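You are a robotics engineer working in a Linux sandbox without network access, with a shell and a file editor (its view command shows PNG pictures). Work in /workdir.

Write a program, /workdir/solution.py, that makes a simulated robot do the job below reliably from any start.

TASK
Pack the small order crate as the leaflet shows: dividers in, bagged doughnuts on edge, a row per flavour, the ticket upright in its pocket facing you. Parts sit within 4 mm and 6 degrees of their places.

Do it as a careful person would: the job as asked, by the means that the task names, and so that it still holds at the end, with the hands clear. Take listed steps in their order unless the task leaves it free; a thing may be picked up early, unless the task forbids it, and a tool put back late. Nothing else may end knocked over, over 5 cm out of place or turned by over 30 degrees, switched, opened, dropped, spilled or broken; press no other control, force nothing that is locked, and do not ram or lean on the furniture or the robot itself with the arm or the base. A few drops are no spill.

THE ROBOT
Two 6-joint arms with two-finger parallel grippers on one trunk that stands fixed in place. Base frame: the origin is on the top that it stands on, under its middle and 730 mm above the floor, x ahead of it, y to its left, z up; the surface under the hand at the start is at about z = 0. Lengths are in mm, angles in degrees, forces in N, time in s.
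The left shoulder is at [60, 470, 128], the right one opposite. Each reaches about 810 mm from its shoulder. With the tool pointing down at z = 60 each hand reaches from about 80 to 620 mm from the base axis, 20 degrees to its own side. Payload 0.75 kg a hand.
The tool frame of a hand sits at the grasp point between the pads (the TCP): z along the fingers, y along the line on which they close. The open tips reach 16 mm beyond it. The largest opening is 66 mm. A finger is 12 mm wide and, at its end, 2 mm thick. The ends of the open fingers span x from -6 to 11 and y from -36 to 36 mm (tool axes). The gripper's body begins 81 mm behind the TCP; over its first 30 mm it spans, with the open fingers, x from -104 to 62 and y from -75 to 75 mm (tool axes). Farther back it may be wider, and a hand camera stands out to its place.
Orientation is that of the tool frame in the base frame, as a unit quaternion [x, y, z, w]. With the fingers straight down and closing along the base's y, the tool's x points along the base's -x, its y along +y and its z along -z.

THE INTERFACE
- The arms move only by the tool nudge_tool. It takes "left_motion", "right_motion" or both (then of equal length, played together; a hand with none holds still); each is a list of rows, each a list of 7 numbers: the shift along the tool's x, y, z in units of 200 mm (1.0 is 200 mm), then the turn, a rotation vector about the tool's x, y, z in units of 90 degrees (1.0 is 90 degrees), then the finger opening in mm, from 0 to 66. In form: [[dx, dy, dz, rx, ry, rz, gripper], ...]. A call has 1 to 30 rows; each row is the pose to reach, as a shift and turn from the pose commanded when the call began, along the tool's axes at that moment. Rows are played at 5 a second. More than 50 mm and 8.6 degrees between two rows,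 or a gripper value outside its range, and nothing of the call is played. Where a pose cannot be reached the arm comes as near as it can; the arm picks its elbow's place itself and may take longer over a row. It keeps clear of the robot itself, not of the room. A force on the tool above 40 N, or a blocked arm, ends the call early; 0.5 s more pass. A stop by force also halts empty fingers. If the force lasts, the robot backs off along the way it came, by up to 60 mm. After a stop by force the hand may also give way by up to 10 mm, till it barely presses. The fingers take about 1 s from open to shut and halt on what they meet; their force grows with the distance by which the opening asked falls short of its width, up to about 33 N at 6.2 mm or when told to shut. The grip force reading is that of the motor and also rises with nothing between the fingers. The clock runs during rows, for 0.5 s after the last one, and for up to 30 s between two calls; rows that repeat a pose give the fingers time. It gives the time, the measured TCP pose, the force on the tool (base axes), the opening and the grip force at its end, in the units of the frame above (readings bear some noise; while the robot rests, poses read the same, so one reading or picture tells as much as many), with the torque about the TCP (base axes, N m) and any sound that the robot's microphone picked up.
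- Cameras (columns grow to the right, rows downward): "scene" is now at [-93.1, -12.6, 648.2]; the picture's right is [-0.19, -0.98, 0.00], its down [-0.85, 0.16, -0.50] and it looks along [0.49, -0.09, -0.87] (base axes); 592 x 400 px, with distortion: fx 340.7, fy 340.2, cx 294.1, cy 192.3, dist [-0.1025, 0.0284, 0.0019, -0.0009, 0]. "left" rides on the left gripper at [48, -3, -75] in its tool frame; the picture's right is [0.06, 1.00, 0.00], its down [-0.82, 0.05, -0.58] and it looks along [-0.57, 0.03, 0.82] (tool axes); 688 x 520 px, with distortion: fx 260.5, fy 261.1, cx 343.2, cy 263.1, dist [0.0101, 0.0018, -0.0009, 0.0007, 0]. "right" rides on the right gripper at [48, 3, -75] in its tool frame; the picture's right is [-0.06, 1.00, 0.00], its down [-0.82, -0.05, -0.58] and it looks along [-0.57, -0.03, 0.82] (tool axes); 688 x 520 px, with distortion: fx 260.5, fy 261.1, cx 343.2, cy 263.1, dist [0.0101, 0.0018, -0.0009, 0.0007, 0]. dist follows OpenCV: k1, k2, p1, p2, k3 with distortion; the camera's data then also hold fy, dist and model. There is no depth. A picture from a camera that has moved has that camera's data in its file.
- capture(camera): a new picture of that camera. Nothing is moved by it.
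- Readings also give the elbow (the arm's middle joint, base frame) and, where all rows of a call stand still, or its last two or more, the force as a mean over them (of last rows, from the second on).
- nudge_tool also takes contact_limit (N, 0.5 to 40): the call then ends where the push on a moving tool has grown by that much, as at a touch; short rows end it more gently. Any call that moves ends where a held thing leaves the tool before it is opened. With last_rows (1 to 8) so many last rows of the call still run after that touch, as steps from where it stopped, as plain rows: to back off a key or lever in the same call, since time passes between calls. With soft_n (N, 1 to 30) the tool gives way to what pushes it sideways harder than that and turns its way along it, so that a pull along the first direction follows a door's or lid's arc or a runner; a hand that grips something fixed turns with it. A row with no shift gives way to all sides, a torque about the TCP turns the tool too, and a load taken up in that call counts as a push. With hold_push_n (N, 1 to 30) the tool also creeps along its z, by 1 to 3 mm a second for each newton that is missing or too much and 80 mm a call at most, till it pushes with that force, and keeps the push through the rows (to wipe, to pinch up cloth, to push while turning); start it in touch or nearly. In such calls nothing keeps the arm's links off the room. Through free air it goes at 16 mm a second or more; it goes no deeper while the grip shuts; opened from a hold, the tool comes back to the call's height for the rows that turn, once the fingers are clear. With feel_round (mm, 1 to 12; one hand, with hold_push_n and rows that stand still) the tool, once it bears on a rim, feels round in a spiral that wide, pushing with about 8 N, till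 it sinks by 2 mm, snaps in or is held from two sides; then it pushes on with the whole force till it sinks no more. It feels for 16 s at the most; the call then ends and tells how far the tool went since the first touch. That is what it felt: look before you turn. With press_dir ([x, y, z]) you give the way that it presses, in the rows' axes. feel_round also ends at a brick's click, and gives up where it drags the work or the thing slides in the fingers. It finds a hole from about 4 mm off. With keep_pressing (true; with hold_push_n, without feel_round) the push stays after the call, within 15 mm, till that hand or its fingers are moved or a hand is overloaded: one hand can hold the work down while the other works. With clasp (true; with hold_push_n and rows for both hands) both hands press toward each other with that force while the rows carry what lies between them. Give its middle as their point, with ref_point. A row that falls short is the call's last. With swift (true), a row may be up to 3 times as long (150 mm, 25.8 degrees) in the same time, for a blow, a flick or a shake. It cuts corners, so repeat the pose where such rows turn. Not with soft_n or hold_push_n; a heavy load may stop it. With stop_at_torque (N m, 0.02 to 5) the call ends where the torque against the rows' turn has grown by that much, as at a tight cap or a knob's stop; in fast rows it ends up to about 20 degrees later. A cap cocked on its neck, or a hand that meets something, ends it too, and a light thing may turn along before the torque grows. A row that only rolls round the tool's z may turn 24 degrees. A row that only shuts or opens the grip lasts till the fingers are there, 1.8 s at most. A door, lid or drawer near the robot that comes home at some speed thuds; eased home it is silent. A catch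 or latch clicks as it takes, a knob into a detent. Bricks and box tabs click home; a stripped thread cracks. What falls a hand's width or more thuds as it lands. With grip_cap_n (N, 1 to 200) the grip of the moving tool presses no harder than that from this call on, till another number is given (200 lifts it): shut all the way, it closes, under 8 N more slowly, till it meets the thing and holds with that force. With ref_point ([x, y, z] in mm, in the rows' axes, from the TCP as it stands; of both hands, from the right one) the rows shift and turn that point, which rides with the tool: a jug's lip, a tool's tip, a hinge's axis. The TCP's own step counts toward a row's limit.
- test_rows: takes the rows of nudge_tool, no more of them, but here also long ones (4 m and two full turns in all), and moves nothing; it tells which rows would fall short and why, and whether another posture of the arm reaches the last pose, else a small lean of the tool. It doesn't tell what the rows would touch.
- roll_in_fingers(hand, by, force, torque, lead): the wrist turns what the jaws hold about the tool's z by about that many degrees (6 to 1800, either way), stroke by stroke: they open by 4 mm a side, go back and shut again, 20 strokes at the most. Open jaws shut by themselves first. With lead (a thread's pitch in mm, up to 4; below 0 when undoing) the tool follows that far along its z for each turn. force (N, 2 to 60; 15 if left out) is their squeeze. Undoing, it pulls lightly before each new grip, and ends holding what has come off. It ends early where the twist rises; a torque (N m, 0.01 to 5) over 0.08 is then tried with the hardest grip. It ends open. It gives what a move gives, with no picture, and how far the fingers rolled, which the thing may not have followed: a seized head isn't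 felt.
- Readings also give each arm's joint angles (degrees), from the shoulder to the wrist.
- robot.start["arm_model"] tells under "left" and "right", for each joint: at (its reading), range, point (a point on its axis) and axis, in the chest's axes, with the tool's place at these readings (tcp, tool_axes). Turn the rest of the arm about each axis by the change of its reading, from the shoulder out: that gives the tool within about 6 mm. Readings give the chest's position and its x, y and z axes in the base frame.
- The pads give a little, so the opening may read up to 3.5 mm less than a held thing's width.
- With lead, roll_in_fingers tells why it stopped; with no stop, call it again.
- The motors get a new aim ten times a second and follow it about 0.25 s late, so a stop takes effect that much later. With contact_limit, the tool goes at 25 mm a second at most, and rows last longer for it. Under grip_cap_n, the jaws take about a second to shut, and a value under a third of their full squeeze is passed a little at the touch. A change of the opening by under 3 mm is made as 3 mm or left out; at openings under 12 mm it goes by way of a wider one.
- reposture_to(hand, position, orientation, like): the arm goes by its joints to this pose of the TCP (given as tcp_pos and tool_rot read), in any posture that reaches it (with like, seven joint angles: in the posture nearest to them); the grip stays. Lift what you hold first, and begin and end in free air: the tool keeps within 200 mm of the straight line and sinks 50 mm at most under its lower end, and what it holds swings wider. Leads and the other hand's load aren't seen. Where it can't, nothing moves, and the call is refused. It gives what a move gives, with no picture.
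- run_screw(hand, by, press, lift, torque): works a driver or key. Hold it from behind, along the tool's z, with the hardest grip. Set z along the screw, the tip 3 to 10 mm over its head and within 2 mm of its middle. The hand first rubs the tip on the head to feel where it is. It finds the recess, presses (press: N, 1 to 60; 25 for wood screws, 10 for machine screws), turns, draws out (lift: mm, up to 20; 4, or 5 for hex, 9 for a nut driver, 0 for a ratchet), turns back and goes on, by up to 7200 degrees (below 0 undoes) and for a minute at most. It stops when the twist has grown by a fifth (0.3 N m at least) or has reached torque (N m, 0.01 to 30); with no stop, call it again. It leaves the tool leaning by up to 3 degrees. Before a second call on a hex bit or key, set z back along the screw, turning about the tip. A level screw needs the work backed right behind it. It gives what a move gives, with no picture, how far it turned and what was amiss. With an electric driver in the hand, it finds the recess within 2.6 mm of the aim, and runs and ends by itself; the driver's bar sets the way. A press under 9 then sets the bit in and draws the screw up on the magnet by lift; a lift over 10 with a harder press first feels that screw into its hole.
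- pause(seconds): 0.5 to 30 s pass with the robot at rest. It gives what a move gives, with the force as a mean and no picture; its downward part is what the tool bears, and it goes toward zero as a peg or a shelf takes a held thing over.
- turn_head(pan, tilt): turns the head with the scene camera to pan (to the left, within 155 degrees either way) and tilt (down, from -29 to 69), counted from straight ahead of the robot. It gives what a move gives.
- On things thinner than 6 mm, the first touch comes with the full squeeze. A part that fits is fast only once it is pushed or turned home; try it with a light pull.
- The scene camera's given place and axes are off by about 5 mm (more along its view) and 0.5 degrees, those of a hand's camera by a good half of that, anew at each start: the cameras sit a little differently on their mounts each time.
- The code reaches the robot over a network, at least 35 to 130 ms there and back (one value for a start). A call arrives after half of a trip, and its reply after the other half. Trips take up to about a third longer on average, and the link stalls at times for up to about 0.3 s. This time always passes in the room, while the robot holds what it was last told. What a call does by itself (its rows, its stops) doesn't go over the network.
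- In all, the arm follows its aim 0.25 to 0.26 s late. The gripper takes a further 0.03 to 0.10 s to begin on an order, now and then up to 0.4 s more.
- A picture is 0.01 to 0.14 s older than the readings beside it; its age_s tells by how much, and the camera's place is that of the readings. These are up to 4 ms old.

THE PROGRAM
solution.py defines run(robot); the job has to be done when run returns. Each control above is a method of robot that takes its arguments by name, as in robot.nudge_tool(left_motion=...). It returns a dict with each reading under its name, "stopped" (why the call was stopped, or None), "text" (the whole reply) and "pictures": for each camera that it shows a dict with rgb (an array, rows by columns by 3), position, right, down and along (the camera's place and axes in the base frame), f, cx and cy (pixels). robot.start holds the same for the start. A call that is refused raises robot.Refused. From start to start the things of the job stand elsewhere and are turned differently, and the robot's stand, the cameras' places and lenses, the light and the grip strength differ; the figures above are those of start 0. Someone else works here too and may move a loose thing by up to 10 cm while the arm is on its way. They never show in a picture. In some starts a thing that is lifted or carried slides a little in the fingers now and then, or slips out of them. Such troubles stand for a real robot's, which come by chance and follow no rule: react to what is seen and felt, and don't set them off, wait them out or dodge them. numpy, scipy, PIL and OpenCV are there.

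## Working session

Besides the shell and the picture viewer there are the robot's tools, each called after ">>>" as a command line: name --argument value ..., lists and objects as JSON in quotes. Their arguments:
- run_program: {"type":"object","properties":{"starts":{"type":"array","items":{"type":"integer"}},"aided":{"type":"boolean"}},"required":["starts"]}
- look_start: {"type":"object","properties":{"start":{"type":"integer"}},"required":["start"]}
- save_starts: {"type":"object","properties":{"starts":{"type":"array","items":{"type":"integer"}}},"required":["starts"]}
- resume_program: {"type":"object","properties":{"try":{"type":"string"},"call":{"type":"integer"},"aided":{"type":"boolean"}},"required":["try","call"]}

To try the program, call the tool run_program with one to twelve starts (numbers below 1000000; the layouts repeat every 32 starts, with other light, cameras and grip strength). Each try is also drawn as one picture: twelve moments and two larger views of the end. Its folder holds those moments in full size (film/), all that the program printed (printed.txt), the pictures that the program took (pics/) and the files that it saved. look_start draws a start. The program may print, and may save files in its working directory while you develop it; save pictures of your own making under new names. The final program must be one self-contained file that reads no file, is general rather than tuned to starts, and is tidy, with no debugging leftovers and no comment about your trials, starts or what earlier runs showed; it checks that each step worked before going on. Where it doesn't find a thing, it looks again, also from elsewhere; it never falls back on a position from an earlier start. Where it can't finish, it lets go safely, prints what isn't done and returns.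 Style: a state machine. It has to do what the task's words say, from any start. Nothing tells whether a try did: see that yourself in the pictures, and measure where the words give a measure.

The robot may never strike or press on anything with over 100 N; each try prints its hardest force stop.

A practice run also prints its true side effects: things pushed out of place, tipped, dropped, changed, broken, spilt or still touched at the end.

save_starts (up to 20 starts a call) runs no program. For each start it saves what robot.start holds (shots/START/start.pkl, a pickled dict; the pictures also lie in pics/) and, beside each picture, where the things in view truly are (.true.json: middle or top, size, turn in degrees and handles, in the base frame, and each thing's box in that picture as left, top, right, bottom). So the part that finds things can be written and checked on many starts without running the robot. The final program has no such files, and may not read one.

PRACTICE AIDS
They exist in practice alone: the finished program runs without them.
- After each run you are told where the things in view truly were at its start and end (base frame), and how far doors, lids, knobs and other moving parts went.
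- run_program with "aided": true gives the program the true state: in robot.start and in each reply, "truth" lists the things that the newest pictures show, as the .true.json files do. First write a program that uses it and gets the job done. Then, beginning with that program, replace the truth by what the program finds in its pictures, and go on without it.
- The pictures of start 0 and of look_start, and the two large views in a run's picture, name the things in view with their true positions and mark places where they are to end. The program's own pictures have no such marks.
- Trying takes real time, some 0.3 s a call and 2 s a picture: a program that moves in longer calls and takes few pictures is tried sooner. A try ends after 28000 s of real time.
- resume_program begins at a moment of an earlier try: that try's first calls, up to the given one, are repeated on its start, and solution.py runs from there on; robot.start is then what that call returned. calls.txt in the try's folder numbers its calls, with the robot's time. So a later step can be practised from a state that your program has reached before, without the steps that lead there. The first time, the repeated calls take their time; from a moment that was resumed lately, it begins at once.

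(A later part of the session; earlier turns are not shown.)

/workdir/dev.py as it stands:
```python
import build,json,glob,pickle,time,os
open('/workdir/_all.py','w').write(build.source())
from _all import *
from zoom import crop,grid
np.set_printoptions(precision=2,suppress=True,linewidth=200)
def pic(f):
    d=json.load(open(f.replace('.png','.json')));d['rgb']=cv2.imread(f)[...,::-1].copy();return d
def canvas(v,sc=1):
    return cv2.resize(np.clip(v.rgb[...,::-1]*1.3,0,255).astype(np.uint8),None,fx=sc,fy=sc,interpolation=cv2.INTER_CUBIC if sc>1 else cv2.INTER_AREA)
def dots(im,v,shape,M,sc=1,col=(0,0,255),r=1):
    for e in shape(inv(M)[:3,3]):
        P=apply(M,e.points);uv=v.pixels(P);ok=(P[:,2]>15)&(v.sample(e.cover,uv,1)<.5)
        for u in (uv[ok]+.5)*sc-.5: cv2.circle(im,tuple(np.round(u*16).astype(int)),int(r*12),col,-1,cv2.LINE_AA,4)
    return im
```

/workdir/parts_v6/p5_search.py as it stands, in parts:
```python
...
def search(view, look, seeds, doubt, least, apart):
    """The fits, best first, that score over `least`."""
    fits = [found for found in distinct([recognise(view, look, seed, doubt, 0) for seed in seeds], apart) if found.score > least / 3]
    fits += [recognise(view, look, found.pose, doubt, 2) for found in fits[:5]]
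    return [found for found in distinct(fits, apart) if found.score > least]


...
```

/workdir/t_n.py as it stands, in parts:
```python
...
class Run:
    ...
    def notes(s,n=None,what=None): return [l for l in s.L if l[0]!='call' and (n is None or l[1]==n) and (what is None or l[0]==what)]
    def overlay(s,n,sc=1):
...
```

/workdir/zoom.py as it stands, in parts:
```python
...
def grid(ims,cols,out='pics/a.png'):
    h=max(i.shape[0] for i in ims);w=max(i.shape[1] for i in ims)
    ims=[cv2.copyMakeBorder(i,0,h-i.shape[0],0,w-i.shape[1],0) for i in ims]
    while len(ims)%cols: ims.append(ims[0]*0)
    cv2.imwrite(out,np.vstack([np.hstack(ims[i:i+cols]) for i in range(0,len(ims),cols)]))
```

View /workdir/runs/049_start136/film.png

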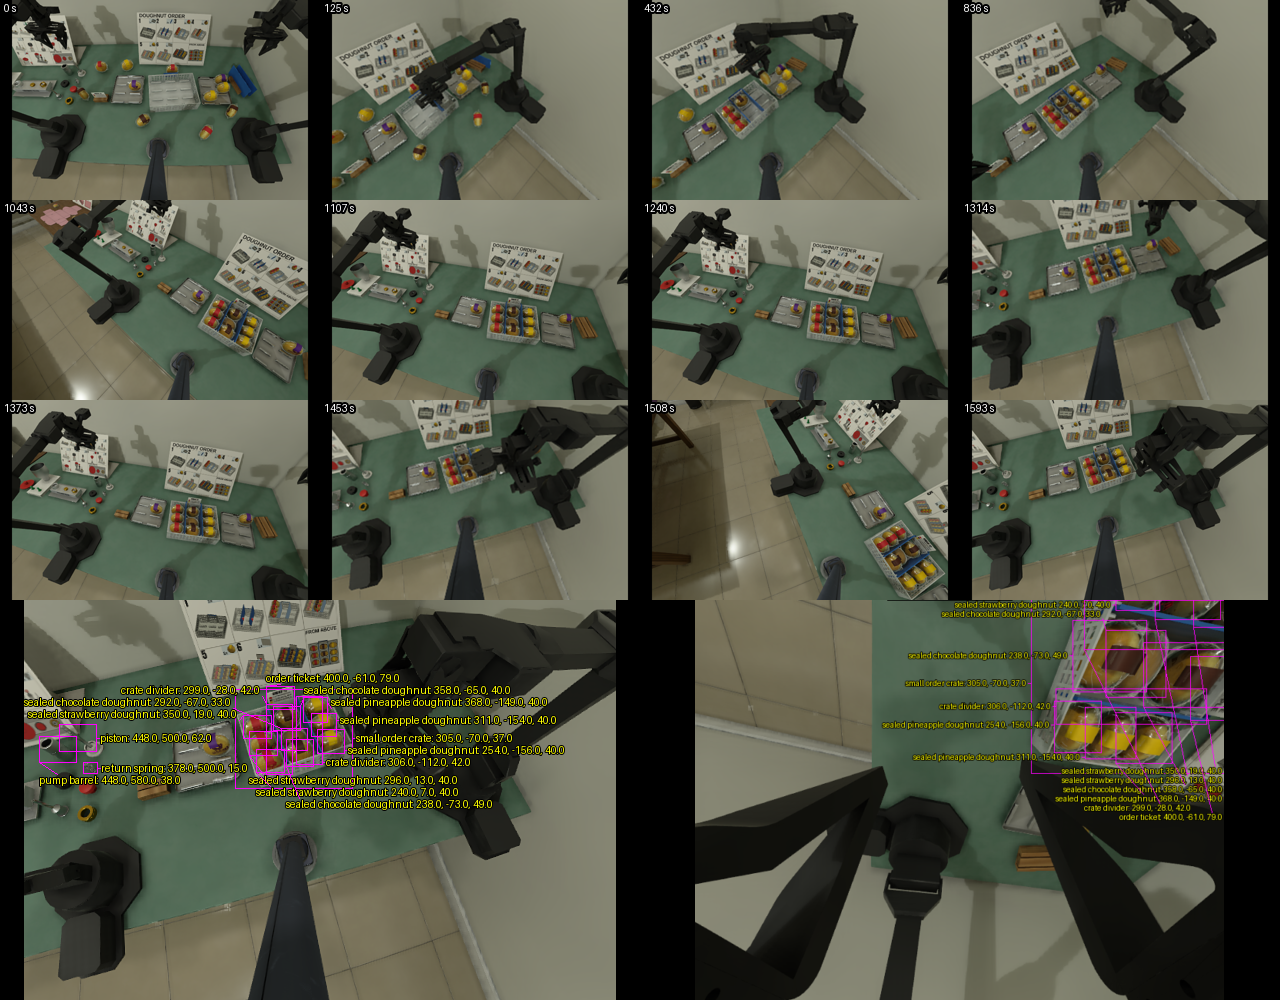

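```bash
cd /workdir && awk '/^\[50[0-9]\]/{f=1} f' runs/049_start143/notes.txt | grep -v "^      \|doughnut\|divider\|crate \(left\|right\|scene\)" | awk '/misfit/{m=$0;next} /check the ticket/{if(m)print m; m=""} {print}' | cut -c1-190 | head -70; echo; awk '/^\[50[0-9]\]/{f=1} f' runs/049_start151/notes.txt | grep -v "^      \|doughnut\|divider\|crate \(left\|right\|scene\)" | awk '/misfit/{m=$0;next} /check the ticket/{if(m)print m; m=""} {print}' | cut -c1-190 | head -24
```

```text
[505] hover [-0.5 -1.3 -2.3 -0.4  0.4 -0.1]
[508] held 0.60 [ 0.2 -0.  -0. ] slid +2.8 [10.1 -3.4 -1.7] true-err [ 0.8  0.1 -0.4 -0.2] tilt 1
[508] feet [-11.8 -11.4]
DROPPED the ticket
[510] TROUBLE insert: dropped on purpose
[524] held 0.93 [-1.4 -8.3  8.4] slid +21.6 [-1.4 -8.3  8.4] true-err [ 1.   0.4 12.4 -0.2] tilt 1
[527] hover [ 0.7 -0.6  1.4  0.  -0.2 -0.3]
[531] held 0.69 [13.1  1.5 -9.2] slid +16.1 [13.1  1.5 -9.2] true-err [ 1.9  4.2  0.6 -0.6] tilt 20
[531] feet [-16.6  -4.2]
[531] entered False [ 12.3   3.2  14.1   0.5 -10.3   0.4] w 0.7
[531] seated False [ 12.3   3.2  14.1   0.5 -10.3   0.4] w 0.7
[535] held 0.92 [-6.7  2.9  1.5] slid +11.4 [-6.7  2.9  1.5] true-err [10.2  0.4  1.3 -0.2] tilt 10
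[538] hover [ 1.  -0.6  1.2  0.1 -0.  -0.3]
[541] held 0.77 [ 4.2 -1.6 -1.2] slid +8.5 [ 4.2 -1.6 -1.2] true-err [ 6.   2.   3.7 -0.7] tilt 12
[541] feet [-9.7 -7.2]
[541] entered True [ 5.2  1.6 16.6  0.4 -2.1  0.3] w 0.7
[544] seated False [ 4.   2.6 14.6  0.9 -2.5  0.4] w 0.7
[548] held 0.95 [-3.8  1.9  0.6] slid +12.0 [-3.8  1.9  0.6] true-err [ 5.1  0.8  1.7 -0.1] tilt 11
[555] hover [-0.2 -1.5 -0.2 -0.2 -0.1 -0.1]
[558] entered False [ 6.3 -1.7 30.2  1.  -2.6  0.4] w 0.7
[558] seated False [ 6.3 -1.7 30.2  1.  -2.6  0.4] w 0.7
[562] held 0.79 [-4.1 -1.4  3.4] slid +19.2 [-4.1 -1.4  3.4] true-err [3.6 0.  4.5 0.2] tilt 5
[565] hover [ 0.3 -0.3 -2.9 -0.1  0.   0. ]
[568] entered False [ 3.5  2.4 22.4  0.9 -1.6  0.1] w 0.7
[568] seated False [ 3.5  2.4 22.4  0.9 -1.6  0.1] w 0.7
[572] held 0.86 [ 0.1  0.1 -0. ] slid +0.4 [ 0.1 -0.  -0.4] true-err [-0.1  1.   2.7  0.3] tilt 8
[575] hover [-0.4 -0.4 -1.1 -0.1 -0.1 -0.2]
[578] entered False [-1.4  1.5 19.2  0.8 -0.8  0.1] w 0.7
[578] seated False [-1.4  1.5 19.2  0.8 -0.8  0.1] w 0.7
[582] held 0.80 [-0. -0.  0.] slid +0.0 [-0.1  0.   0. ] true-err [ 1.6 -0.1  2.8 -0.5] tilt 8
[585] hover [-0.4 -0.5 -0.8 -0.2  0.1 -0.2]
[588] entered False [ 2.3  4.6 20.2  0.7 -1.6  0.1] w 0.7
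[588] seated False [ 2.3  4.6 20.2  0.7 -1.6  0.1] w 0.7
[592] held 0.11 [ 0.   0.1 -0. ] slid +13.9 [ 1.1  0.6 -1. ] true-err [ 1.5  1.2  2.2 -0.7] tilt 10
[595] held 0.73 [ 0.7  0.7 -0.2] slid +5.8 [ 0.9  0.4 -1.3] true-err [ 0.3  8.2  2.8 -0.5] tilt 9
[595] carried true-err [-1.6  5.2  3.5 -0.1] tilt 9
  reply nudge_tool {'stopped in row 7 (left hand)': "the force on the tool changed by as much as was asked; the commanded pose now lies on the row's line, as far along as the tool got"}
  reply nudge_tool {'stopped in row 3 (left hand)': "the force on the tool changed by as much as was asked; the commanded pose now lies on the row's line, as far along as the tool got"}
  reply nudge_tool {'stopped in row 3 (left hand)': "the force on the tool changed by as much as was asked; the commanded pose now lies on the row's line, as far along as the tool got"}
[606] plan ticket [334.4 362.2] left lean 40 True grasp rest 1 cost 1.3 the ticket true-err [ 1.7  4.1  0.  -0.9] tilt 0
[608] part 0.65 score 0.47 [-1.4  0.6  0.   0.   0.   0.1] true-err [ 0.3  4.8  0.  -0.8] tilt 0
[611] part 0.61 score 0.53 [-0.3 -0.1  0.   0.   0.  -0.1] true-err [ 0.   4.7  0.  -0.9] tilt 0
[616] grasp 0.7
[617] held 0.69 [ 2.1 -0.6  0. ] slid +5.5 [ 2.1 -0.6  0. ] true-err [ 3.   7.6  0.  -1.2] tilt 0
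[622] held 0.53 [-0.  -0.1  0. ] slid +11.5 [-1.7  0.4  0.2] true-err [ 4.1  0.8 -0.9 -0.7] tilt 1
[627] hover [ 1.1  0.1 -1.2 -0.1  0.  -0.2]
[630] held 0.58 [-0.  0. -0.] slid +4.5 [-8.7  2.5  1.6] true-err [ 3.  -0.1 -0.4 -0.1] tilt 1
[630] feet [-12.9 -12.2]
DROPPED the ticket
[632] TROUBLE insert: dropped on purpose
[647] held 0.85 [-2.7 -7.7  8.6] slid +19.3 [-2.7 -7.7  8.6] true-err [ 2.9 -0.5 11.2 -0.8] tilt 0
[650] hover [ 0.  -0.7 -0.2  0.1 -0.2 -0.2]
  reply nudge_tool {'stopped in row 6 (left hand)': "the force on the tool changed by as much as was asked; the commanded pose now lies on the row's line, as far along as the tool got"}
[654] held 0.76 [ 8.2  0.9 -3.9] slid +14.2 [ 8.2  0.9 -3.9] true-err [ 0.6  2.5  1.2 -0.5] tilt 14
[654] feet [-8.9 -2.9]
[654] entered False [ 8.   2.7 19.   0.5 -4.9  0.5] w 0.7
[654] seated False [ 8.   2.7 19.   0.5 -4.9  0.5] w 0.7
[658] held 0.80 [-5.6  1.7  0.2] slid +9.0 [-5.6  1.7  0.2] true-err [ 5.8  0.5  1.7 -0.4] tilt 10
[661] hover [ 0.4 -0.4 -0.1  0.1  0.1 -0.1]
[664] held 0.80 [ 6.6  1.4 -4.5] slid +20.4 [ 6.6  1.4 -4.5] true-err [ 2.6  3.4  1.5 -0.7] tilt 17
[664] feet [-10.7  -3.8]
[664] entered False [ 7.3  3.3 17.6  0.2 -5.6  0.3] w 0.7
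[664] seated False [ 7.3  3.3 17.6  0.2 -5.6  0.3] w 0.7
[668] held 0.87 [-3.5  1.1  0.2] slid +9.8 [-3.5  1.1  0.2] true-err [ 5.   0.8  3.9 -0.4] tilt 11
[673] hover [-0.2 -0.1  0.5  0.2 -0.  -0.2]
[676] entered False [ 4.6 -0.3 31.5  1.1 -2.4  0.1] w 0.7
[676] seated False [ 4.6 -0.3 31.5  1.1 -2.4  0.1] w 0.7
[680] held 0.94 [-2.6 -1.4  2.2] slid +19.8 [-2.6 -1.4  2.2] true-err [2.8 0.7 4.8 0.3] tilt 7
[683] hover [ 0.1  0.1  3.3 -0.1 -0.2 -0.3]
[686] entered False [ 2.   3.3 20.6  0.8 -1.7  0.4] w 0.7

[501] held 0.83 [-5.5  3.2  6.2] slid +9.1 [-5.5  3.2  6.2] true-err [ 0.7  0.3 -0.4 -0.3] tilt 1
[501] feet [ -7.4 -14.8]
DROPPED the ticket
[503] TROUBLE insert: dropped on purpose
[516] held 0.45 [-1.6  5.6  6.4] slid +9.9 [-1.6  5.6  6.4] true-err [-7.9  0.  12.3  0.4] tilt 6
[523] hover [-2.1  2.2  5.   0.5  0.7 -0.3]
  reply nudge_tool {'stopped in row 4 (right hand)': "the force on the tool changed by as much as was asked; the commanded pose now lies on the row's line, as far along as the tool got"}
  reply nudge_tool {'stopped in row 3 (right hand)': "the force on the tool changed by as much as was asked; the commanded pose now lies on the row's line, as far along as the tool got"}
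  reply nudge_tool {'stopped in row 3 (right hand)': "the force on the tool changed by as much as was asked; the commanded pose now lies on the row's line, as far along as the tool got"}
[528] entered False [-3.8  5.8 37.2  1.2  1.9 -1.7] w 0.8
[528] seated False [-3.8  5.8 37.2  1.2  1.9 -1.7] w 0.8
[533] held 0.40 [-2.2  9.9 10.2] slid +8.0 [-2.2  9.9 10.2] true-err [-5.  -0.1 15.2 -0.3] tilt 2
[536] hover [ 1.4 -0.5 -4.2 -0.2 -0.4  0.1]
[538] held 0.77 [-7.1  4.4 25.8] slid +16.0 [-7.1  4.4 25.8] true-err [-12.4  -5.5  23.5   0.2] tilt 13
[538] feet [  7.3 -22.9]
[538] entered False [-6.  -0.  14.2 -0.4 25.6  0.1] w 0.7
[538] seated False [-6.  -0.  14.2 -0.4 25.6  0.1] w 0.7
[542] held 0.60 [-1.5 11.2  3.1] slid +13.4 [-1.5 11.2  3.1] true-err [-28.8  -0.5  16.7   0.1] tilt 38
[545] hover [ 0.9 -0.2 -0.8 -0.1 -0.1 -0.2]
[547] held 0.64 [  0.4 -10.8   0.5] slid +14.7 [  0.4 -10.8   0.5] true-err [-29.7  -7.3  26.   -1.2] tilt 41
[547] feet [-24.4 -25. ]
[547] entered True [ 1.6 -1.4  0.3 -0.2  0.5 -0.2] w 0.7
[548] seated True [-0.7 -1.4 -0.9  0.1  0.   0.1] w 0.7
[553] check the ticket 0.69 score 0.69 [-0.4 -2.6 -0.6] true-err [-65.3 -38.8  77.9   0. ] tilt 90
```

```bash
cd /workdir && cat t_n.py; grep -n "def ticket_shape" -A22 parts/p4*.py; grep -n "def track" -B1 -A48 parts/p3*.py
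```

```text
from dev import *
import sys
class Run:
    def __init__(s,run):
        s.dir=glob.glob(f'runs/{run}*')[0];s.L=pickle.load(open(s.dir+'/log.pkl','rb'))
        fs=[f for f in sorted(glob.glob(s.dir+'/pics/*.png'),key=lambda f:int(os.path.basename(f).split('_')[0])) if not os.path.basename(f).startswith('000')]
        caps=[(l[1],l[3]['camera']) for l in s.L if l[0]=='call' and l[2]=='capture']
        s.files={};k=0
        for n,c in caps:
            while k<len(fs) and c not in os.path.basename(fs[k]): k+=1
            if k<len(fs): s.files[n]=(c,fs[k]);k+=1
        s.bal={}
    def view(s,n):
        c,f=s.files[n]
        if c not in s.bal:
            s.bal[c]=Balance()
            for cc,ff in [x for x in s.files.values() if x[0]==c][:8]: s.bal[c].correct(pic(ff)['rgb'])
        v=View(c,pic(f),s.bal[c])
        for l in s.L:
            if l[0]!='call' and l[1]==n: v.pose,v.doubt=l[3],l[4]
        return v
    def notes(s,n=None,what=None): return [l for l in s.L if l[0]!='call' and (n is None or l[1]==n) and (what is None or l[0]==what)]
    def overlay(s,n,sc=1):
        v=s.view(n);im=canvas(v,sc)
        for l in s.notes(n):
            if not l[5]: continue
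            P=l[5][0]
            if l[0]=='crate': dots(im,v,crate_shape,P,sc,(255,0,255))
            elif l[0]=='held': dots(im,v,KINDS[l[7]].held_shape,P,sc,(0,255,255))
            elif l[0] in('part','check'): dots(im,v,(KINDS[l[7]].loose_look if l[0]=='part' else KINDS[l[7]].packed_look).shape,inv(v.pose)@P,sc,(255,0,0))
        cv2.putText(im,str(n),(5,20),0,.7,(0,255,255),2)
        return im
    def truth(s,n): 
        T=None
        for l in s.L:
            if l[0]=='call' and l[1]<=n: T=l[4].get('truth',T)
        return T
    def reply(s,n): return [l for l in s.L if l[0]=='call' and l[1]==n][0][4]
def true_pose(t):
    n = t["name"]
    if "order crate" in n: return standing(*t["centre"][:2], 0, t["yaw"]) @ shift(y=-3.5)
    return standing(*t["centre"], t["yaw"] + 90 * n.endswith("divider"))
if __name__=='__main__':
    R=Run(sys.argv[1]);sc=float(os.environ.get('SC',1))
    grid([R.overlay(int(n),sc) for n in sys.argv[2:]],int(os.environ.get('C',2)))
143:def ticket_shape(eye):
144-    return [outline(TICKET, eye, "paper", 2), *corners(TICKET, eye, "paper", 8)]
145-
146-
147-def ticket_in_block_shape(eye):
148-    block = outline(TICKET_BLOCK, eye, "wood", 3)
149-    crossing = block.points + (eye - block.points) * (block.points[:, 1:2] / (block.points[:, 1:2] - eye[1] + 1e-9))
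150-    hidden = (block.points[:, 1] * eye[1] < 0) & (abs(eye[1]) > 1) & (abs(crossing) < TICKET[-1] + 2).all(1)
151-    return [*(only(edges, edges.points[:, 2] > -13) for edges in ticket_shape(eye)),
152-            only(block, ~hidden), corners(TICKET_BLOCK, eye, "wood", 10)[1]]
153-
154-
155-def held_card_shape(body, feature):
156-    """A card as the camera of the hand that holds it sees it: a strip, of which mainly the ends tell."""
157-    return lambda eye: [outline(body, eye, feature, 16), corners(body, eye, feature, 10)[0]]
158-
159-
160-def tray_shape(eye):
161-    return [outline(TRAY, eye, "not table", 5, "not crate")]
162-
163-
189-
190:def track(sights, shape, pose, guess, weight, reaches):
191-    """Pulls a pose onto the edges, held to `guess` with `weight`.
192-
193-    A sight is a view with the matrix that takes the pose into its camera's axes.
194-    """
195-    for reach in reaches:
196-        found = [find_edges(view, edges, seen @ pose, reach)[:3] for view, seen in sights for edges in shape(inv(seen @ pose)[:3, 3])]
197-        offset, strength, slopes = (np.concatenate(part) for part in zip(*found))
198-        drift, step = between(guess, pose), np.zeros(6)
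199-        for _ in range(4):
200-            miss = offset - slopes @ step
201-            trust = strength / (1 + (miss / (0.3 * reach)) ** 2) ** 2 / (1 + 0.6 * reach) ** 2
202-            known = slopes.T @ (slopes * trust[:, None]) + weight
203-            step = np.linalg.solve(known, slopes.T @ (trust * offset) - weight @ drift)
204-        pose = pose @ moved(step)
205-    match = strength * np.exp(-(miss / (0.5 * reach)) ** 2)
206-    score = (match - 0.25).sum() - 0.5 * (drift + step) @ weight @ (drift + step)
207-    return Fit(pose, inv(known), score, match.sum() / max(len(match), 10))
208-
209-
210-def fit(view, shape, guess, doubt, rough=None, rounds=2):
211-    """The best pose, in the camera's axes, of a shape that is expected at `guess` with `doubt`.
212-
213-    A shape is a function from the eye's place, in the shape's axes, to a list of Edges.
214-    Rounds of random starts are drawn in turn from the doubt and from near the best pose so far;
215-    then that pose is slid along its length, which only its ends tell.
216-    """
217-    sights, weight, random = [(view, np.eye(4))], inv(doubt), np.random.default_rng(0)
218-    slopes = np.concatenate([find_edges(view, edges, guess, 2)[2] for edges in shape(inv(guess)[:3, 3])])
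219-    blur = np.sqrt(((slopes @ doubt) * slopes).sum() / max(len(slopes), 1))
220-    reaches = [reach for reach in (24, 14, 8, 5, 3) if reach <= max(2 * blur, 5)]
221-    fine = (7, 5, 3, 2, 2) if blur > 3 else (3, 2, 2)
222-    best = track(sights, shape, guess, guess, weight, (*reaches[:-2], *fine))
223-
224-    def best_of(poses):
225-        return max([best] + [track(sights, shape, pose, guess, weight, fine) for pose in poses], key=lambda f: f.score)
226-
227-    for k in range(rounds):
228-        centre, scale = (best.pose, 0.3) if k % 3 else (guess, 1)
229-        starts = [track(sights, rough or shape, centre @ moved(change), guess, weight, reaches)
230-                  for change in random.multivariate_normal(np.zeros(6), doubt * scale, 10)]
231-        best = best_of(start.pose for start in sorted(starts, key=lambda start: -start.score)[:3])
232-    span = 2.5 * np.sqrt(doubt[0, 0])
233-    slides = np.linspace(-span, span, max(10, int(span / 2)) * (rounds > 0))
234-    return best_of(best.pose @ shift(x=slide) for slide in slides)
235-
236-
237-def locate(view, shape, guess, doubt, rough=None, rounds=2):
238-    """Like `fit`, but with both poses in the base frame and the camera's own doubt added."""
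```

```bash
cd /workdir && export OMP_NUM_THREADS=1 && tail -42 runs/049_start143/notes.txt | grep -v "doughnut\|divider" | cut -c1-150 | awk '/misfit/{m=$0;next} /check the ticket/{if(m)print m; m=""} {print}' | tail -14; python - <<'EOF'
from t_n import *
R=Run('049_start143'); ns=sorted(R.files)[-3:]; print(ns)
Q=Run('049_start151'); ms=[n for n in sorted(Q.files) if 547<=n<=557]; print(ms)
grid([R.overlay(n) for n in ns]+[Q.overlay(n) for n in ms[:3]],3)
EOF
```

```text
[700] crate left 0.73 [ 1.5  1.3  0.2  0.  -0.1 -0.4]
[700] held 0.85 [ 1.1  1.1 -1.9] slid +13.5 [ 1.1  1.1 -1.9] true-err [-0.3  0.8  2.8 -0.4] tilt 13
[707] hover [-1.4 -3.4 -9.3 -1.3  1.   0.1]
[709] held 0.47 [-2.9 -2.6  3.6] slid +10.8 [-2.9 -2.6  3.6] true-err [-7.7  4.7 -9.2 -2.1] tilt 46
[709] feet [ -9.9 -14. ]
[709] entered True [-0.8 -1.  13.  -0.3  3.4 -0.1] w 0.7
[711] seated True [ 2.3  1.9 -1.1  0.4 -0.5  0.2] w 0.7
[716] crate left 0.36 [ 4.   2.6  0.8  0.  -0.1  0.3]
[716] crate left 0.73 [ 6.   7.3 -0.   0.  -0.  -2. ]
[716] check the ticket 0.78 score 0.78 [-0.2 -2.3  4.8] true-err [-4.3  6.9 -5.  -3. ] tilt 55
[721] crate right 0.70 [ 0.2  0.3  0.   0.   0.  -0.2]
[721] crate right 0.71 [ 0.2  0.5  0.3  0.   0.  -0.1]
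[721] misfit [ 1.3 -0.5 -0.2 -0.1 -0.3  0.9]
[721] check the ticket 0.31 score 0.24 [ 1.2 -0.3  0.2] true-err [-4.4  7.  -4.7 -3. ] tilt 55
[716, 719, 721]
[547, 553, 555, 557]
```

View /workdir/pics/a.png

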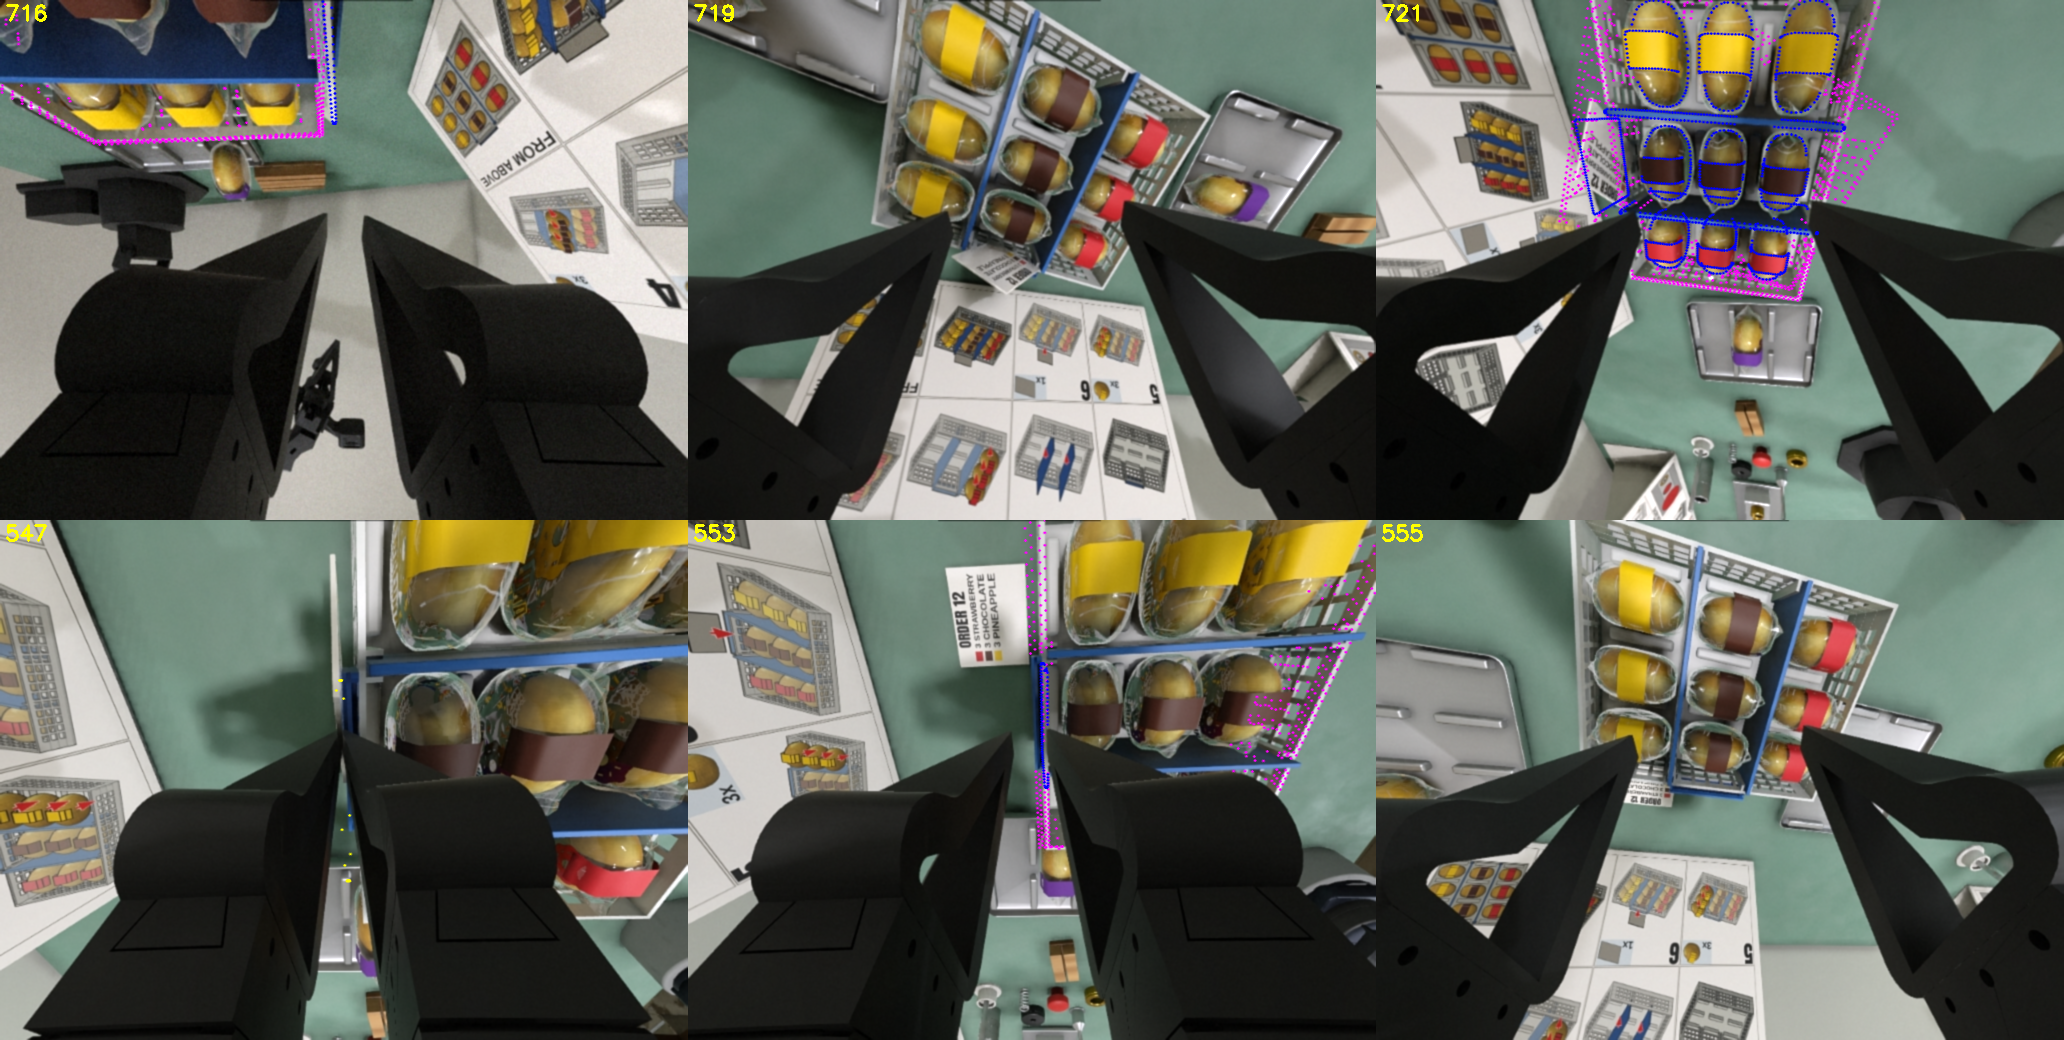

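```bash
cd /workdir && cat > t_tk.py <<'EOF'
import glob,re
for kind in ('ticket','divider'):
  out=[]
  for f in sorted(glob.glob('runs/0[3-9]*/notes.txt')):
    txt=open(f).read()
    for seg in re.split(r'\n(?=\[\d+\] plan )',txt):
        if not re.match(r'\[\d+\] plan '+kind,seg) or 'entered' not in seg: continue
        s=''.join('.' if m=='True' else 'x' for m in re.findall(r'seated (True|False)',seg))+('D' if 'DROPPED' in seg else '')
        lean=re.search(r'(left|right) lean (-?\d+)',seg).group(2)
        out.append((s,f[5:-10],lean))
  print(kind,len(out),'clean',sum(o[0]=='.' for o in out)); print([o for o in out if o[0]!='.'])
EOF
python t_tk.py; grep -n "POCKET\|pocket" parts/p4*.py | head
```

```text
ticket 54 clean 43
[('xx.', '044_start121', '30'), ('x.', '044_start122', '30'), ('xxxxxxx', '045_start7', '40'), ('xxxxxxx', '046_start114', '40'), ('xxxxxxx', '046_start7', '40'), ('x.', '049_start128', '45'), ('x.', '049_start136', '25'), ('x.', '049_start139', '30'), ('xxxxxxD', '049_start143', '35'), ('xxxxx.D', '049_start143', '40'), ('xx.D', '049_start151', '45')]
divider 138 clean 129
[('xxxxxxx', '034_start21', '0'), ('xxxxxxx', '035_start11', '0'), ('xxxxx', '039_start21', '0'), ('x', '039_start21', '0'), ('x.', '040_start12', '0'), ('x.', '043_start12', '0'), ('xxxxx.', '044_start104', '0'), ('x', '048_start8', '0'), ('xxxxD', '049_start140', '0')]
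3:# The crate's origin is on the table under its middle; x runs along it, y toward the pocket.
```

```bash
cd /workdir && cat > t_tk2.py <<'EOF'
import glob,re,numpy as np
np.set_printoptions(precision=2,suppress=True)
num=lambda s:np.array(s.split(),float)
for kind in ('ticket',):
  out=[]
  for f in sorted(glob.glob('runs/0[3-9]*/notes.txt')):
    txt=open(f).read()
    for seg in re.split(r'\n(?=\[\d+\] plan )',txt):
        if not re.match(r'\[\d+\] plan '+kind,seg) or 'entered' not in seg: continue
        pre=seg[:seg.index('hover')]
        te=re.findall(r'held [\d.]+ .*true-err \[(.*?)\]',pre)
        h=num(re.search(r'hover \[(.*?)\]',seg).group(1))
        m=re.search(r'entered (True|False) \[(.*?)\]',seg); e=num(m.group(2))
        s=re.search(r'seated (True|False) \[(.*?)\]',seg)
        side,lean=re.search(r'(left|right) lean (-?\d+)',seg).groups()
        nh=int(re.search(r'\[(\d+)\] hover',seg).group(1))-int(re.findall(r'\[(\d+)\] held',pre)[-1])
        out.append((h[1],f[5:-10],side,lean,m.group(1),'h',h[[0,1,2]].tolist(),'e',e[[0,1,2]].tolist(),'s',num(s.group(2))[[0,1]].tolist(),'te',te and num(te[-1])[:2].tolist(),nh))
  for o in sorted(out): print(*o[1:])
EOF
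python t_tk2.py; grep -n "entered\|hover\|held\|grasp\|TROUBLE" runs/049_start140/notes.txt | sed -n 8,36p | cut -c1-150
```

```text
45:[54] plan divider [ 340.5 -465.6] right lean 0 True grasp rest 1 cost 0.1 the left divider true-err [-0.3  4.3  0.   0.5] tilt 0
48:[64] grasp 2.7
49:[65] held 0.22 [ 0.  -0.1 -0. ] slid +22.4 [ 1.4 -0.5 -0.2] true-err [-2.4  0.9  0.   0.5] tilt 0
50:[65] TROUBLE grasp: the divider does not sit in the fingers as it should
66:[77] plan divider [ 342.7 -466.5] right lean 0 True grasp rest 1 cost 0.1 the left divider true-err [0.2 2.8 0.  0.5] tilt 0
69:[87] grasp 2.7
70:[88] held 0.58 [-3.  -0.2  0.1] slid +10.6 [-3.  -0.2  0.1] true-err [-6.5  0.9  0.   0.6] tilt 0
72:[93] held 0.33 [-0.2 -0.5  0.2] slid +0.7 [-0.1 -0.5  0.3] true-err [-7.1 -0.7  1.8  0.3] tilt 1
73:[96] hover [-1.1 -0.5 -1.9 -0.3  0.1 -0.1]
74:[99] held 0.36 [ 2.1  4.8 -4.6] slid +10.0 [ 2.1  4.8 -4.6] true-err [-7.6  1.  -3.8 -0. ] tilt 5
76:[99] entered False [ 0.9  1.4 60.6  0.6 -5.  -0. ] w 2.7
79:[103] held 0.28 [ 0.1  0.2 -0.1] slid +0.2 [ 0.1  0.1 -0.2] true-err [-8.1  0.4  2.  -0.3] tilt 0
80:[106] hover [ 0.3 -0.2  1.2 -0.  -0.3 -0.1]
81:[109] held 0.29 [ 1.9  4.6 -4.3] slid +7.0 [ 1.9  4.6 -4.3] true-err [-8.1  0.8 -1.9  0. ] tilt 5
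83:[109] entered False [ 1.1  2.  61.3  0.5 -4.6  0. ] w 2.7
86:[113] held 0.33 [-0. -0.  0.] slid -0.0 [ 0.  -0.1 -0. ] true-err [-7.7 -0.1  2.5 -0.5] tilt 1
87:[118] hover [-0.1  0.   0.  -0.   0.  -0.1]
88:[120] held 0.58 [ 8.4  2.8 -2. ] slid +16.0 [ 8.4  2.8 -2. ] true-err [-4.5  3.  -1.1 -1. ] tilt 5
90:[120] entered False [ 7.5  0.4 61.3  0.7 -2.2  0.1] w 2.7
93:[124] held 0.59 [ 0.1  0.5 -0.2] slid +0.4 [ 0.2  0.4 -0.4] true-err [-0.5  0.7  2.2  0.4] tilt 3
94:[127] hover [-0.1 -0.3 -0.2  0.   0.4  0.2]
95:[129] held 0.59 [ 0.1  0.3 -0.1] slid +0.1 [ 0.1  0.2 -0.2] true-err [ 2.9  0.7  2.3 -0.8] tilt 3
97:[129] entered True [ 1.4  0.2 52.2 -0.1 -0.1  0.2] w 2.7
103:[139] held 0.59 [-0.  -0.2  0.1] slid -0.1 [-0.  -0.2  0.1] true-err [ 0.4 -0.6  2.9 -0.8] tilt 3
104:[144] hover [ 0.1 -0.3 -0.4  0.  -0.2  0. ]
105:[146] held 0.60 [-0. -0.  0.] slid +0.4 [ 0.  -0.1 -0. ] true-err [-0.1 -0.1  2.2  0. ] tilt 3
108:[148] TROUBLE insert: dropped on purpose
111:[154] plan strawberry [ 37.3 239.3] left lean 0 True grasp rest 1 cost 0.0 the middle strawberry doughnut true-err [498.1 285.3   0.    9.8] tilt 
114:[167] grasp 40.7Traceback (most recent call last):
  File "/workdir/t_tk2.py", line 16, in <module>
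    nh=int(re.search(r'\[(\d+)\] hover',seg).group(1))-int(re.findall(r'\[(\d+)\] held',pre)[-1])
                                                           ~~~~~~~~~~~~~~~~~~~~~~~~~~~~~~~~~^^^^
IndexError: list index out of range
```

```bash
cd /workdir && sed -i "s/        pre=seg\[:seg.index('hover')\]/        pre=seg[:seg.index('hover')]\n        if 'held' not in pre: continue/" t_tk2.py && python t_tk2.py; export OMP_NUM_THREADS=1; python t_n.py 049_start140 65 88 93 99 113 120
```

```text
034_start20 left 15 True h [0.1, -1.4, -1.3] e [2.4, -0.9, 9.5] s [2.0, -1.3] te [0.4, 0.4] 7
049_start143 left 35 False h [-0.5, -1.3, -2.3] e [12.3, 3.2, 14.1] s [12.3, 3.2] te [-0.3, 0.7] 7
043_start21 left 5 True h [-0.0, -1.2, -1.0] e [0.4, -0.7, 12.2] s [0.6, -0.8] te [0.6, 0.5] 7
048_start11 left 30 True h [0.3, -1.0, -2.1] e [0.1, -1.6, 14.6] s [0.9, -1.2] te [1.3, -0.3] 7
049_start136 left 25 False h [0.0, -1.0, -1.1] e [2.1, -1.0, 21.6] s [2.1, -1.0] te [1.2, 0.8] 7
034_start26 left 35 True h [0.2, -0.8, 0.5] e [-1.9, -1.0, 10.9] s [0.8, 0.8] te [0.9, 0.7] 7
035_start8 left 25 True h [-0.2, -0.7, -0.4] e [3.4, -0.1, 12.2] s [1.1, -0.1] te [3.2, 0.7] 3
047_start7 left 40 True h [-0.3, -0.7, 1.3] e [7.2, -0.5, 10.2] s [3.3, -0.2] te [2.1, 1.1] 7
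047_start6 left 35 True h [0.0, -0.6, 0.5] e [6.3, -0.1, 10.0] s [1.6, -0.9] te [-0.6, -0.5] 5
049_start133 left 25 True h [0.8, -0.6, -1.3] e [1.2, -0.4, 14.1] s [1.7, -0.2] te [1.5, -0.3] 5
049_start153 left 30 True h [-0.0, -0.5, -0.2] e [5.3, -1.0, 8.9] s [2.0, -1.5] te [1.8, 0.9] 3
049_start157 left 35 True h [-0.9, -0.5, -0.7] e [0.2, -0.8, 8.8] s [0.8, -0.2] te [-0.0, 0.3] 5
034_start27 left 15 True h [0.6, -0.4, 1.3] e [1.9, 0.4, 15.9] s [1.5, -0.3] te [-1.2, 0.3] 3
044_start114 right 40 True h [0.5, -0.4, -0.8] e [-0.3, 0.1, 13.1] s [-3.5, 1.2] te [0.5, -0.3] 5
047_start22 left 35 True h [-1.4, -0.4, -1.6] e [0.3, -0.4, 10.3] s [0.6, 0.1] te [1.0, 0.3] 3
034_start31 left 25 True h [-0.6, -0.3, 0.2] e [4.5, -0.2, 8.1] s [2.5, -0.8] te [0.2, -0.3] 3
035_start2 left 35 True h [0.7, -0.3, 1.4] e [3.1, 0.2, 14.0] s [1.8, -0.1] te [-0.7, 0.0] 7
039_start22 left 35 True h [-1.2, -0.3, -1.9] e [-0.3, -0.9, 11.4] s [0.1, 0.0] te [0.6, -0.4] 7
043_start28 right 30 True h [1.1, -0.3, -2.0] e [-4.2, -0.6, 10.4] s [-2.7, -1.3] te [-1.6, -0.1] 3
044_start104 left 20 True h [0.2, -0.3, -1.0] e [2.1, 0.6, 11.0] s [1.4, -0.4] te [0.0, 0.9] 3
034_start19 left 35 True h [-0.3, -0.2, 0.7] e [5.6, -0.3, 10.1] s [0.4, -2.2] te [0.2, 0.2] 3
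043_start23 right 50 True h [0.1, -0.2, -0.9] e [-6.7, -0.8, 13.7] s [-1.0, -0.3] te [-0.7, -0.0] 7
044_start105 left 30 True h [0.2, -0.2, 0.1] e [0.7, -0.6, 16.9] s [0.7, -0.7] te [1.3, 0.0] 5
049_start128 left 45 False h [-0.1, -0.2, 1.0] e [1.8, 1.5, 21.2] s [1.8, 1.5] te [-0.8, -0.3] 3
034_start24 left 0 True h [0.1, -0.1, 0.4] e [0.3, 0.6, 14.4] s [0.9, 0.6] te [-0.0, 0.9] 7
044_start110 left 0 True h [0.6, -0.1, 2.6] e [0.8, 0.4, 16.9] s [0.7, 0.3] te [0.3, 0.4] 7
045_start7 left 40 True h [-1.2, -0.1, 1.6] e [-1.7, 0.6, 11.9] s [1.2, 2.4] te [0.8, 0.1] 7
049_start140 left 20 True h [0.4, -0.1, 0.3] e [-0.2, 0.7, 16.8] s [0.4, -0.2] te [-0.1, -0.4] 7
039_start29 left 35 True h [-0.3, 0.0, 0.8] e [-0.2, -0.5, 10.9] s [-0.2, -0.4] te [0.7, 0.0] 3
040_start7 left 40 True h [-0.1, 0.0, 2.0] e [0.7, 0.3, 14.9] s [0.8, 0.8] te [1.1, 1.1] 3
043_start12 left 15 True h [-0.2, -0.0, -0.6] e [3.4, -0.3, 9.0] s [1.4, -0.8] te [0.2, 0.5] 3
045_start113 left 20 True h [0.1, 0.1, 1.2] e [-1.4, 0.0, 12.6] s [1.7, 1.8] te [-0.3, 3.3] 7
049_start143 left 40 False h [1.1, 0.1, -1.2] e [8.0, 2.7, 19.0] s [8.0, 2.7] te [4.1, 0.8] 5
046_start114 right 40 True h [-0.2, 0.2, -1.0] e [0.1, -0.6, 12.2] s [-3.0, 1.5] te [-1.9, -1.3] 11
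049_start139 left 30 False h [-0.1, 0.2, -0.8] e [0.2, 0.2, 18.0] s [0.2, 0.2] te [0.5, -0.0] 7
044_start126 left 45 True h [-1.2, 0.3, 0.6] e [9.7, 0.8, 14.2] s [0.7, -0.3] te [0.2, -0.0] 5
044_start96 left 40 True h [-0.8, 0.3, -2.1] e [-0.5, -0.7, 7.1] s [-0.2, -0.7] te [1.9, 0.2] 3
047_start7 right 5 True h [-0.5, 0.3, 0.2] e [-1.0, -0.9, 11.2] s [-1.0, -1.3] te [-1.1, 0.1] 3
039_start28 right 30 True h [-0.0, 0.4, -0.4] e [-5.5, 0.1, 9.7] s [-2.3, -0.5] te [-3.2, -0.4] 3
044_start121 left 30 False h [-0.8, 0.4, -1.0] e [3.1, -0.4, 15.8] s [3.1, -0.4] te [-0.1, 0.5] 5
044_start122 left 30 False h [-0.7, 0.4, -1.0] e [2.6, 1.4, 29.4] s [2.6, 1.4] te [-2.8, -0.1] 3
044_start99 left 45 True h [0.6, 0.4, 0.8] e [-1.2, -0.6, 9.7] s [-0.5, -0.8] te [-0.2, -1.5] 3
046_start7 left 40 True h [-0.1, 0.4, 1.1] e [-0.4, -0.3, 11.9] s [1.3, 1.4] te [-0.5, 0.6] 11
048_start2 left 25 True h [-1.3, 0.4, 0.1] e [5.7, -0.1, 11.9] s [0.9, -1.1] te [0.1, 1.5] 3
049_start151 right 45 False h [1.1, 0.4, -1.0] e [-3.8, 5.8, 37.2] s [-3.8, 5.8] te [-0.1, -0.0] 3
044_start116 left 10 True h [1.4, 0.5, 1.1] e [1.4, -0.3, 17.7] s [1.7, -0.8] te [0.6, -0.2] 3
047_start22 right 15 True h [-0.0, 0.5, 0.8] e [-0.5, 0.1, 12.5] s [-3.2, 0.1] te [-3.5, -0.3] 3
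049_start146 right 40 True h [-0.2, 0.5, -0.6] e [-6.3, -0.0, 9.5] s [-0.0, -0.1] te [-1.1, 0.0] 3
049_start148 left 10 True h [0.2, 0.5, 0.6] e [-3.8, 0.4, 6.4] s [-0.9, 1.4] te [0.5, 1.5] 3
039_start11 left 30 True h [-0.2, 0.6, 1.6] e [3.2, -1.1, 13.8] s [1.6, -1.6] te [1.6, -1.2] 5
044_start101 left 30 True h [-0.3, 0.6, 1.4] e [-0.7, -1.2, 9.8] s [-0.1, -1.1] te [0.4, -0.0] 5
047_start6 right 5 True h [-0.2, 0.6, 0.9] e [-1.7, 0.0, 14.0] s [-1.2, 0.1] te [-0.6, 0.6] 3
049_start131 left 40 True h [0.7, 0.6, 0.7] e [3.6, 0.3, 14.3] s [0.9, -0.2] te [-1.3, -0.7] 7
```

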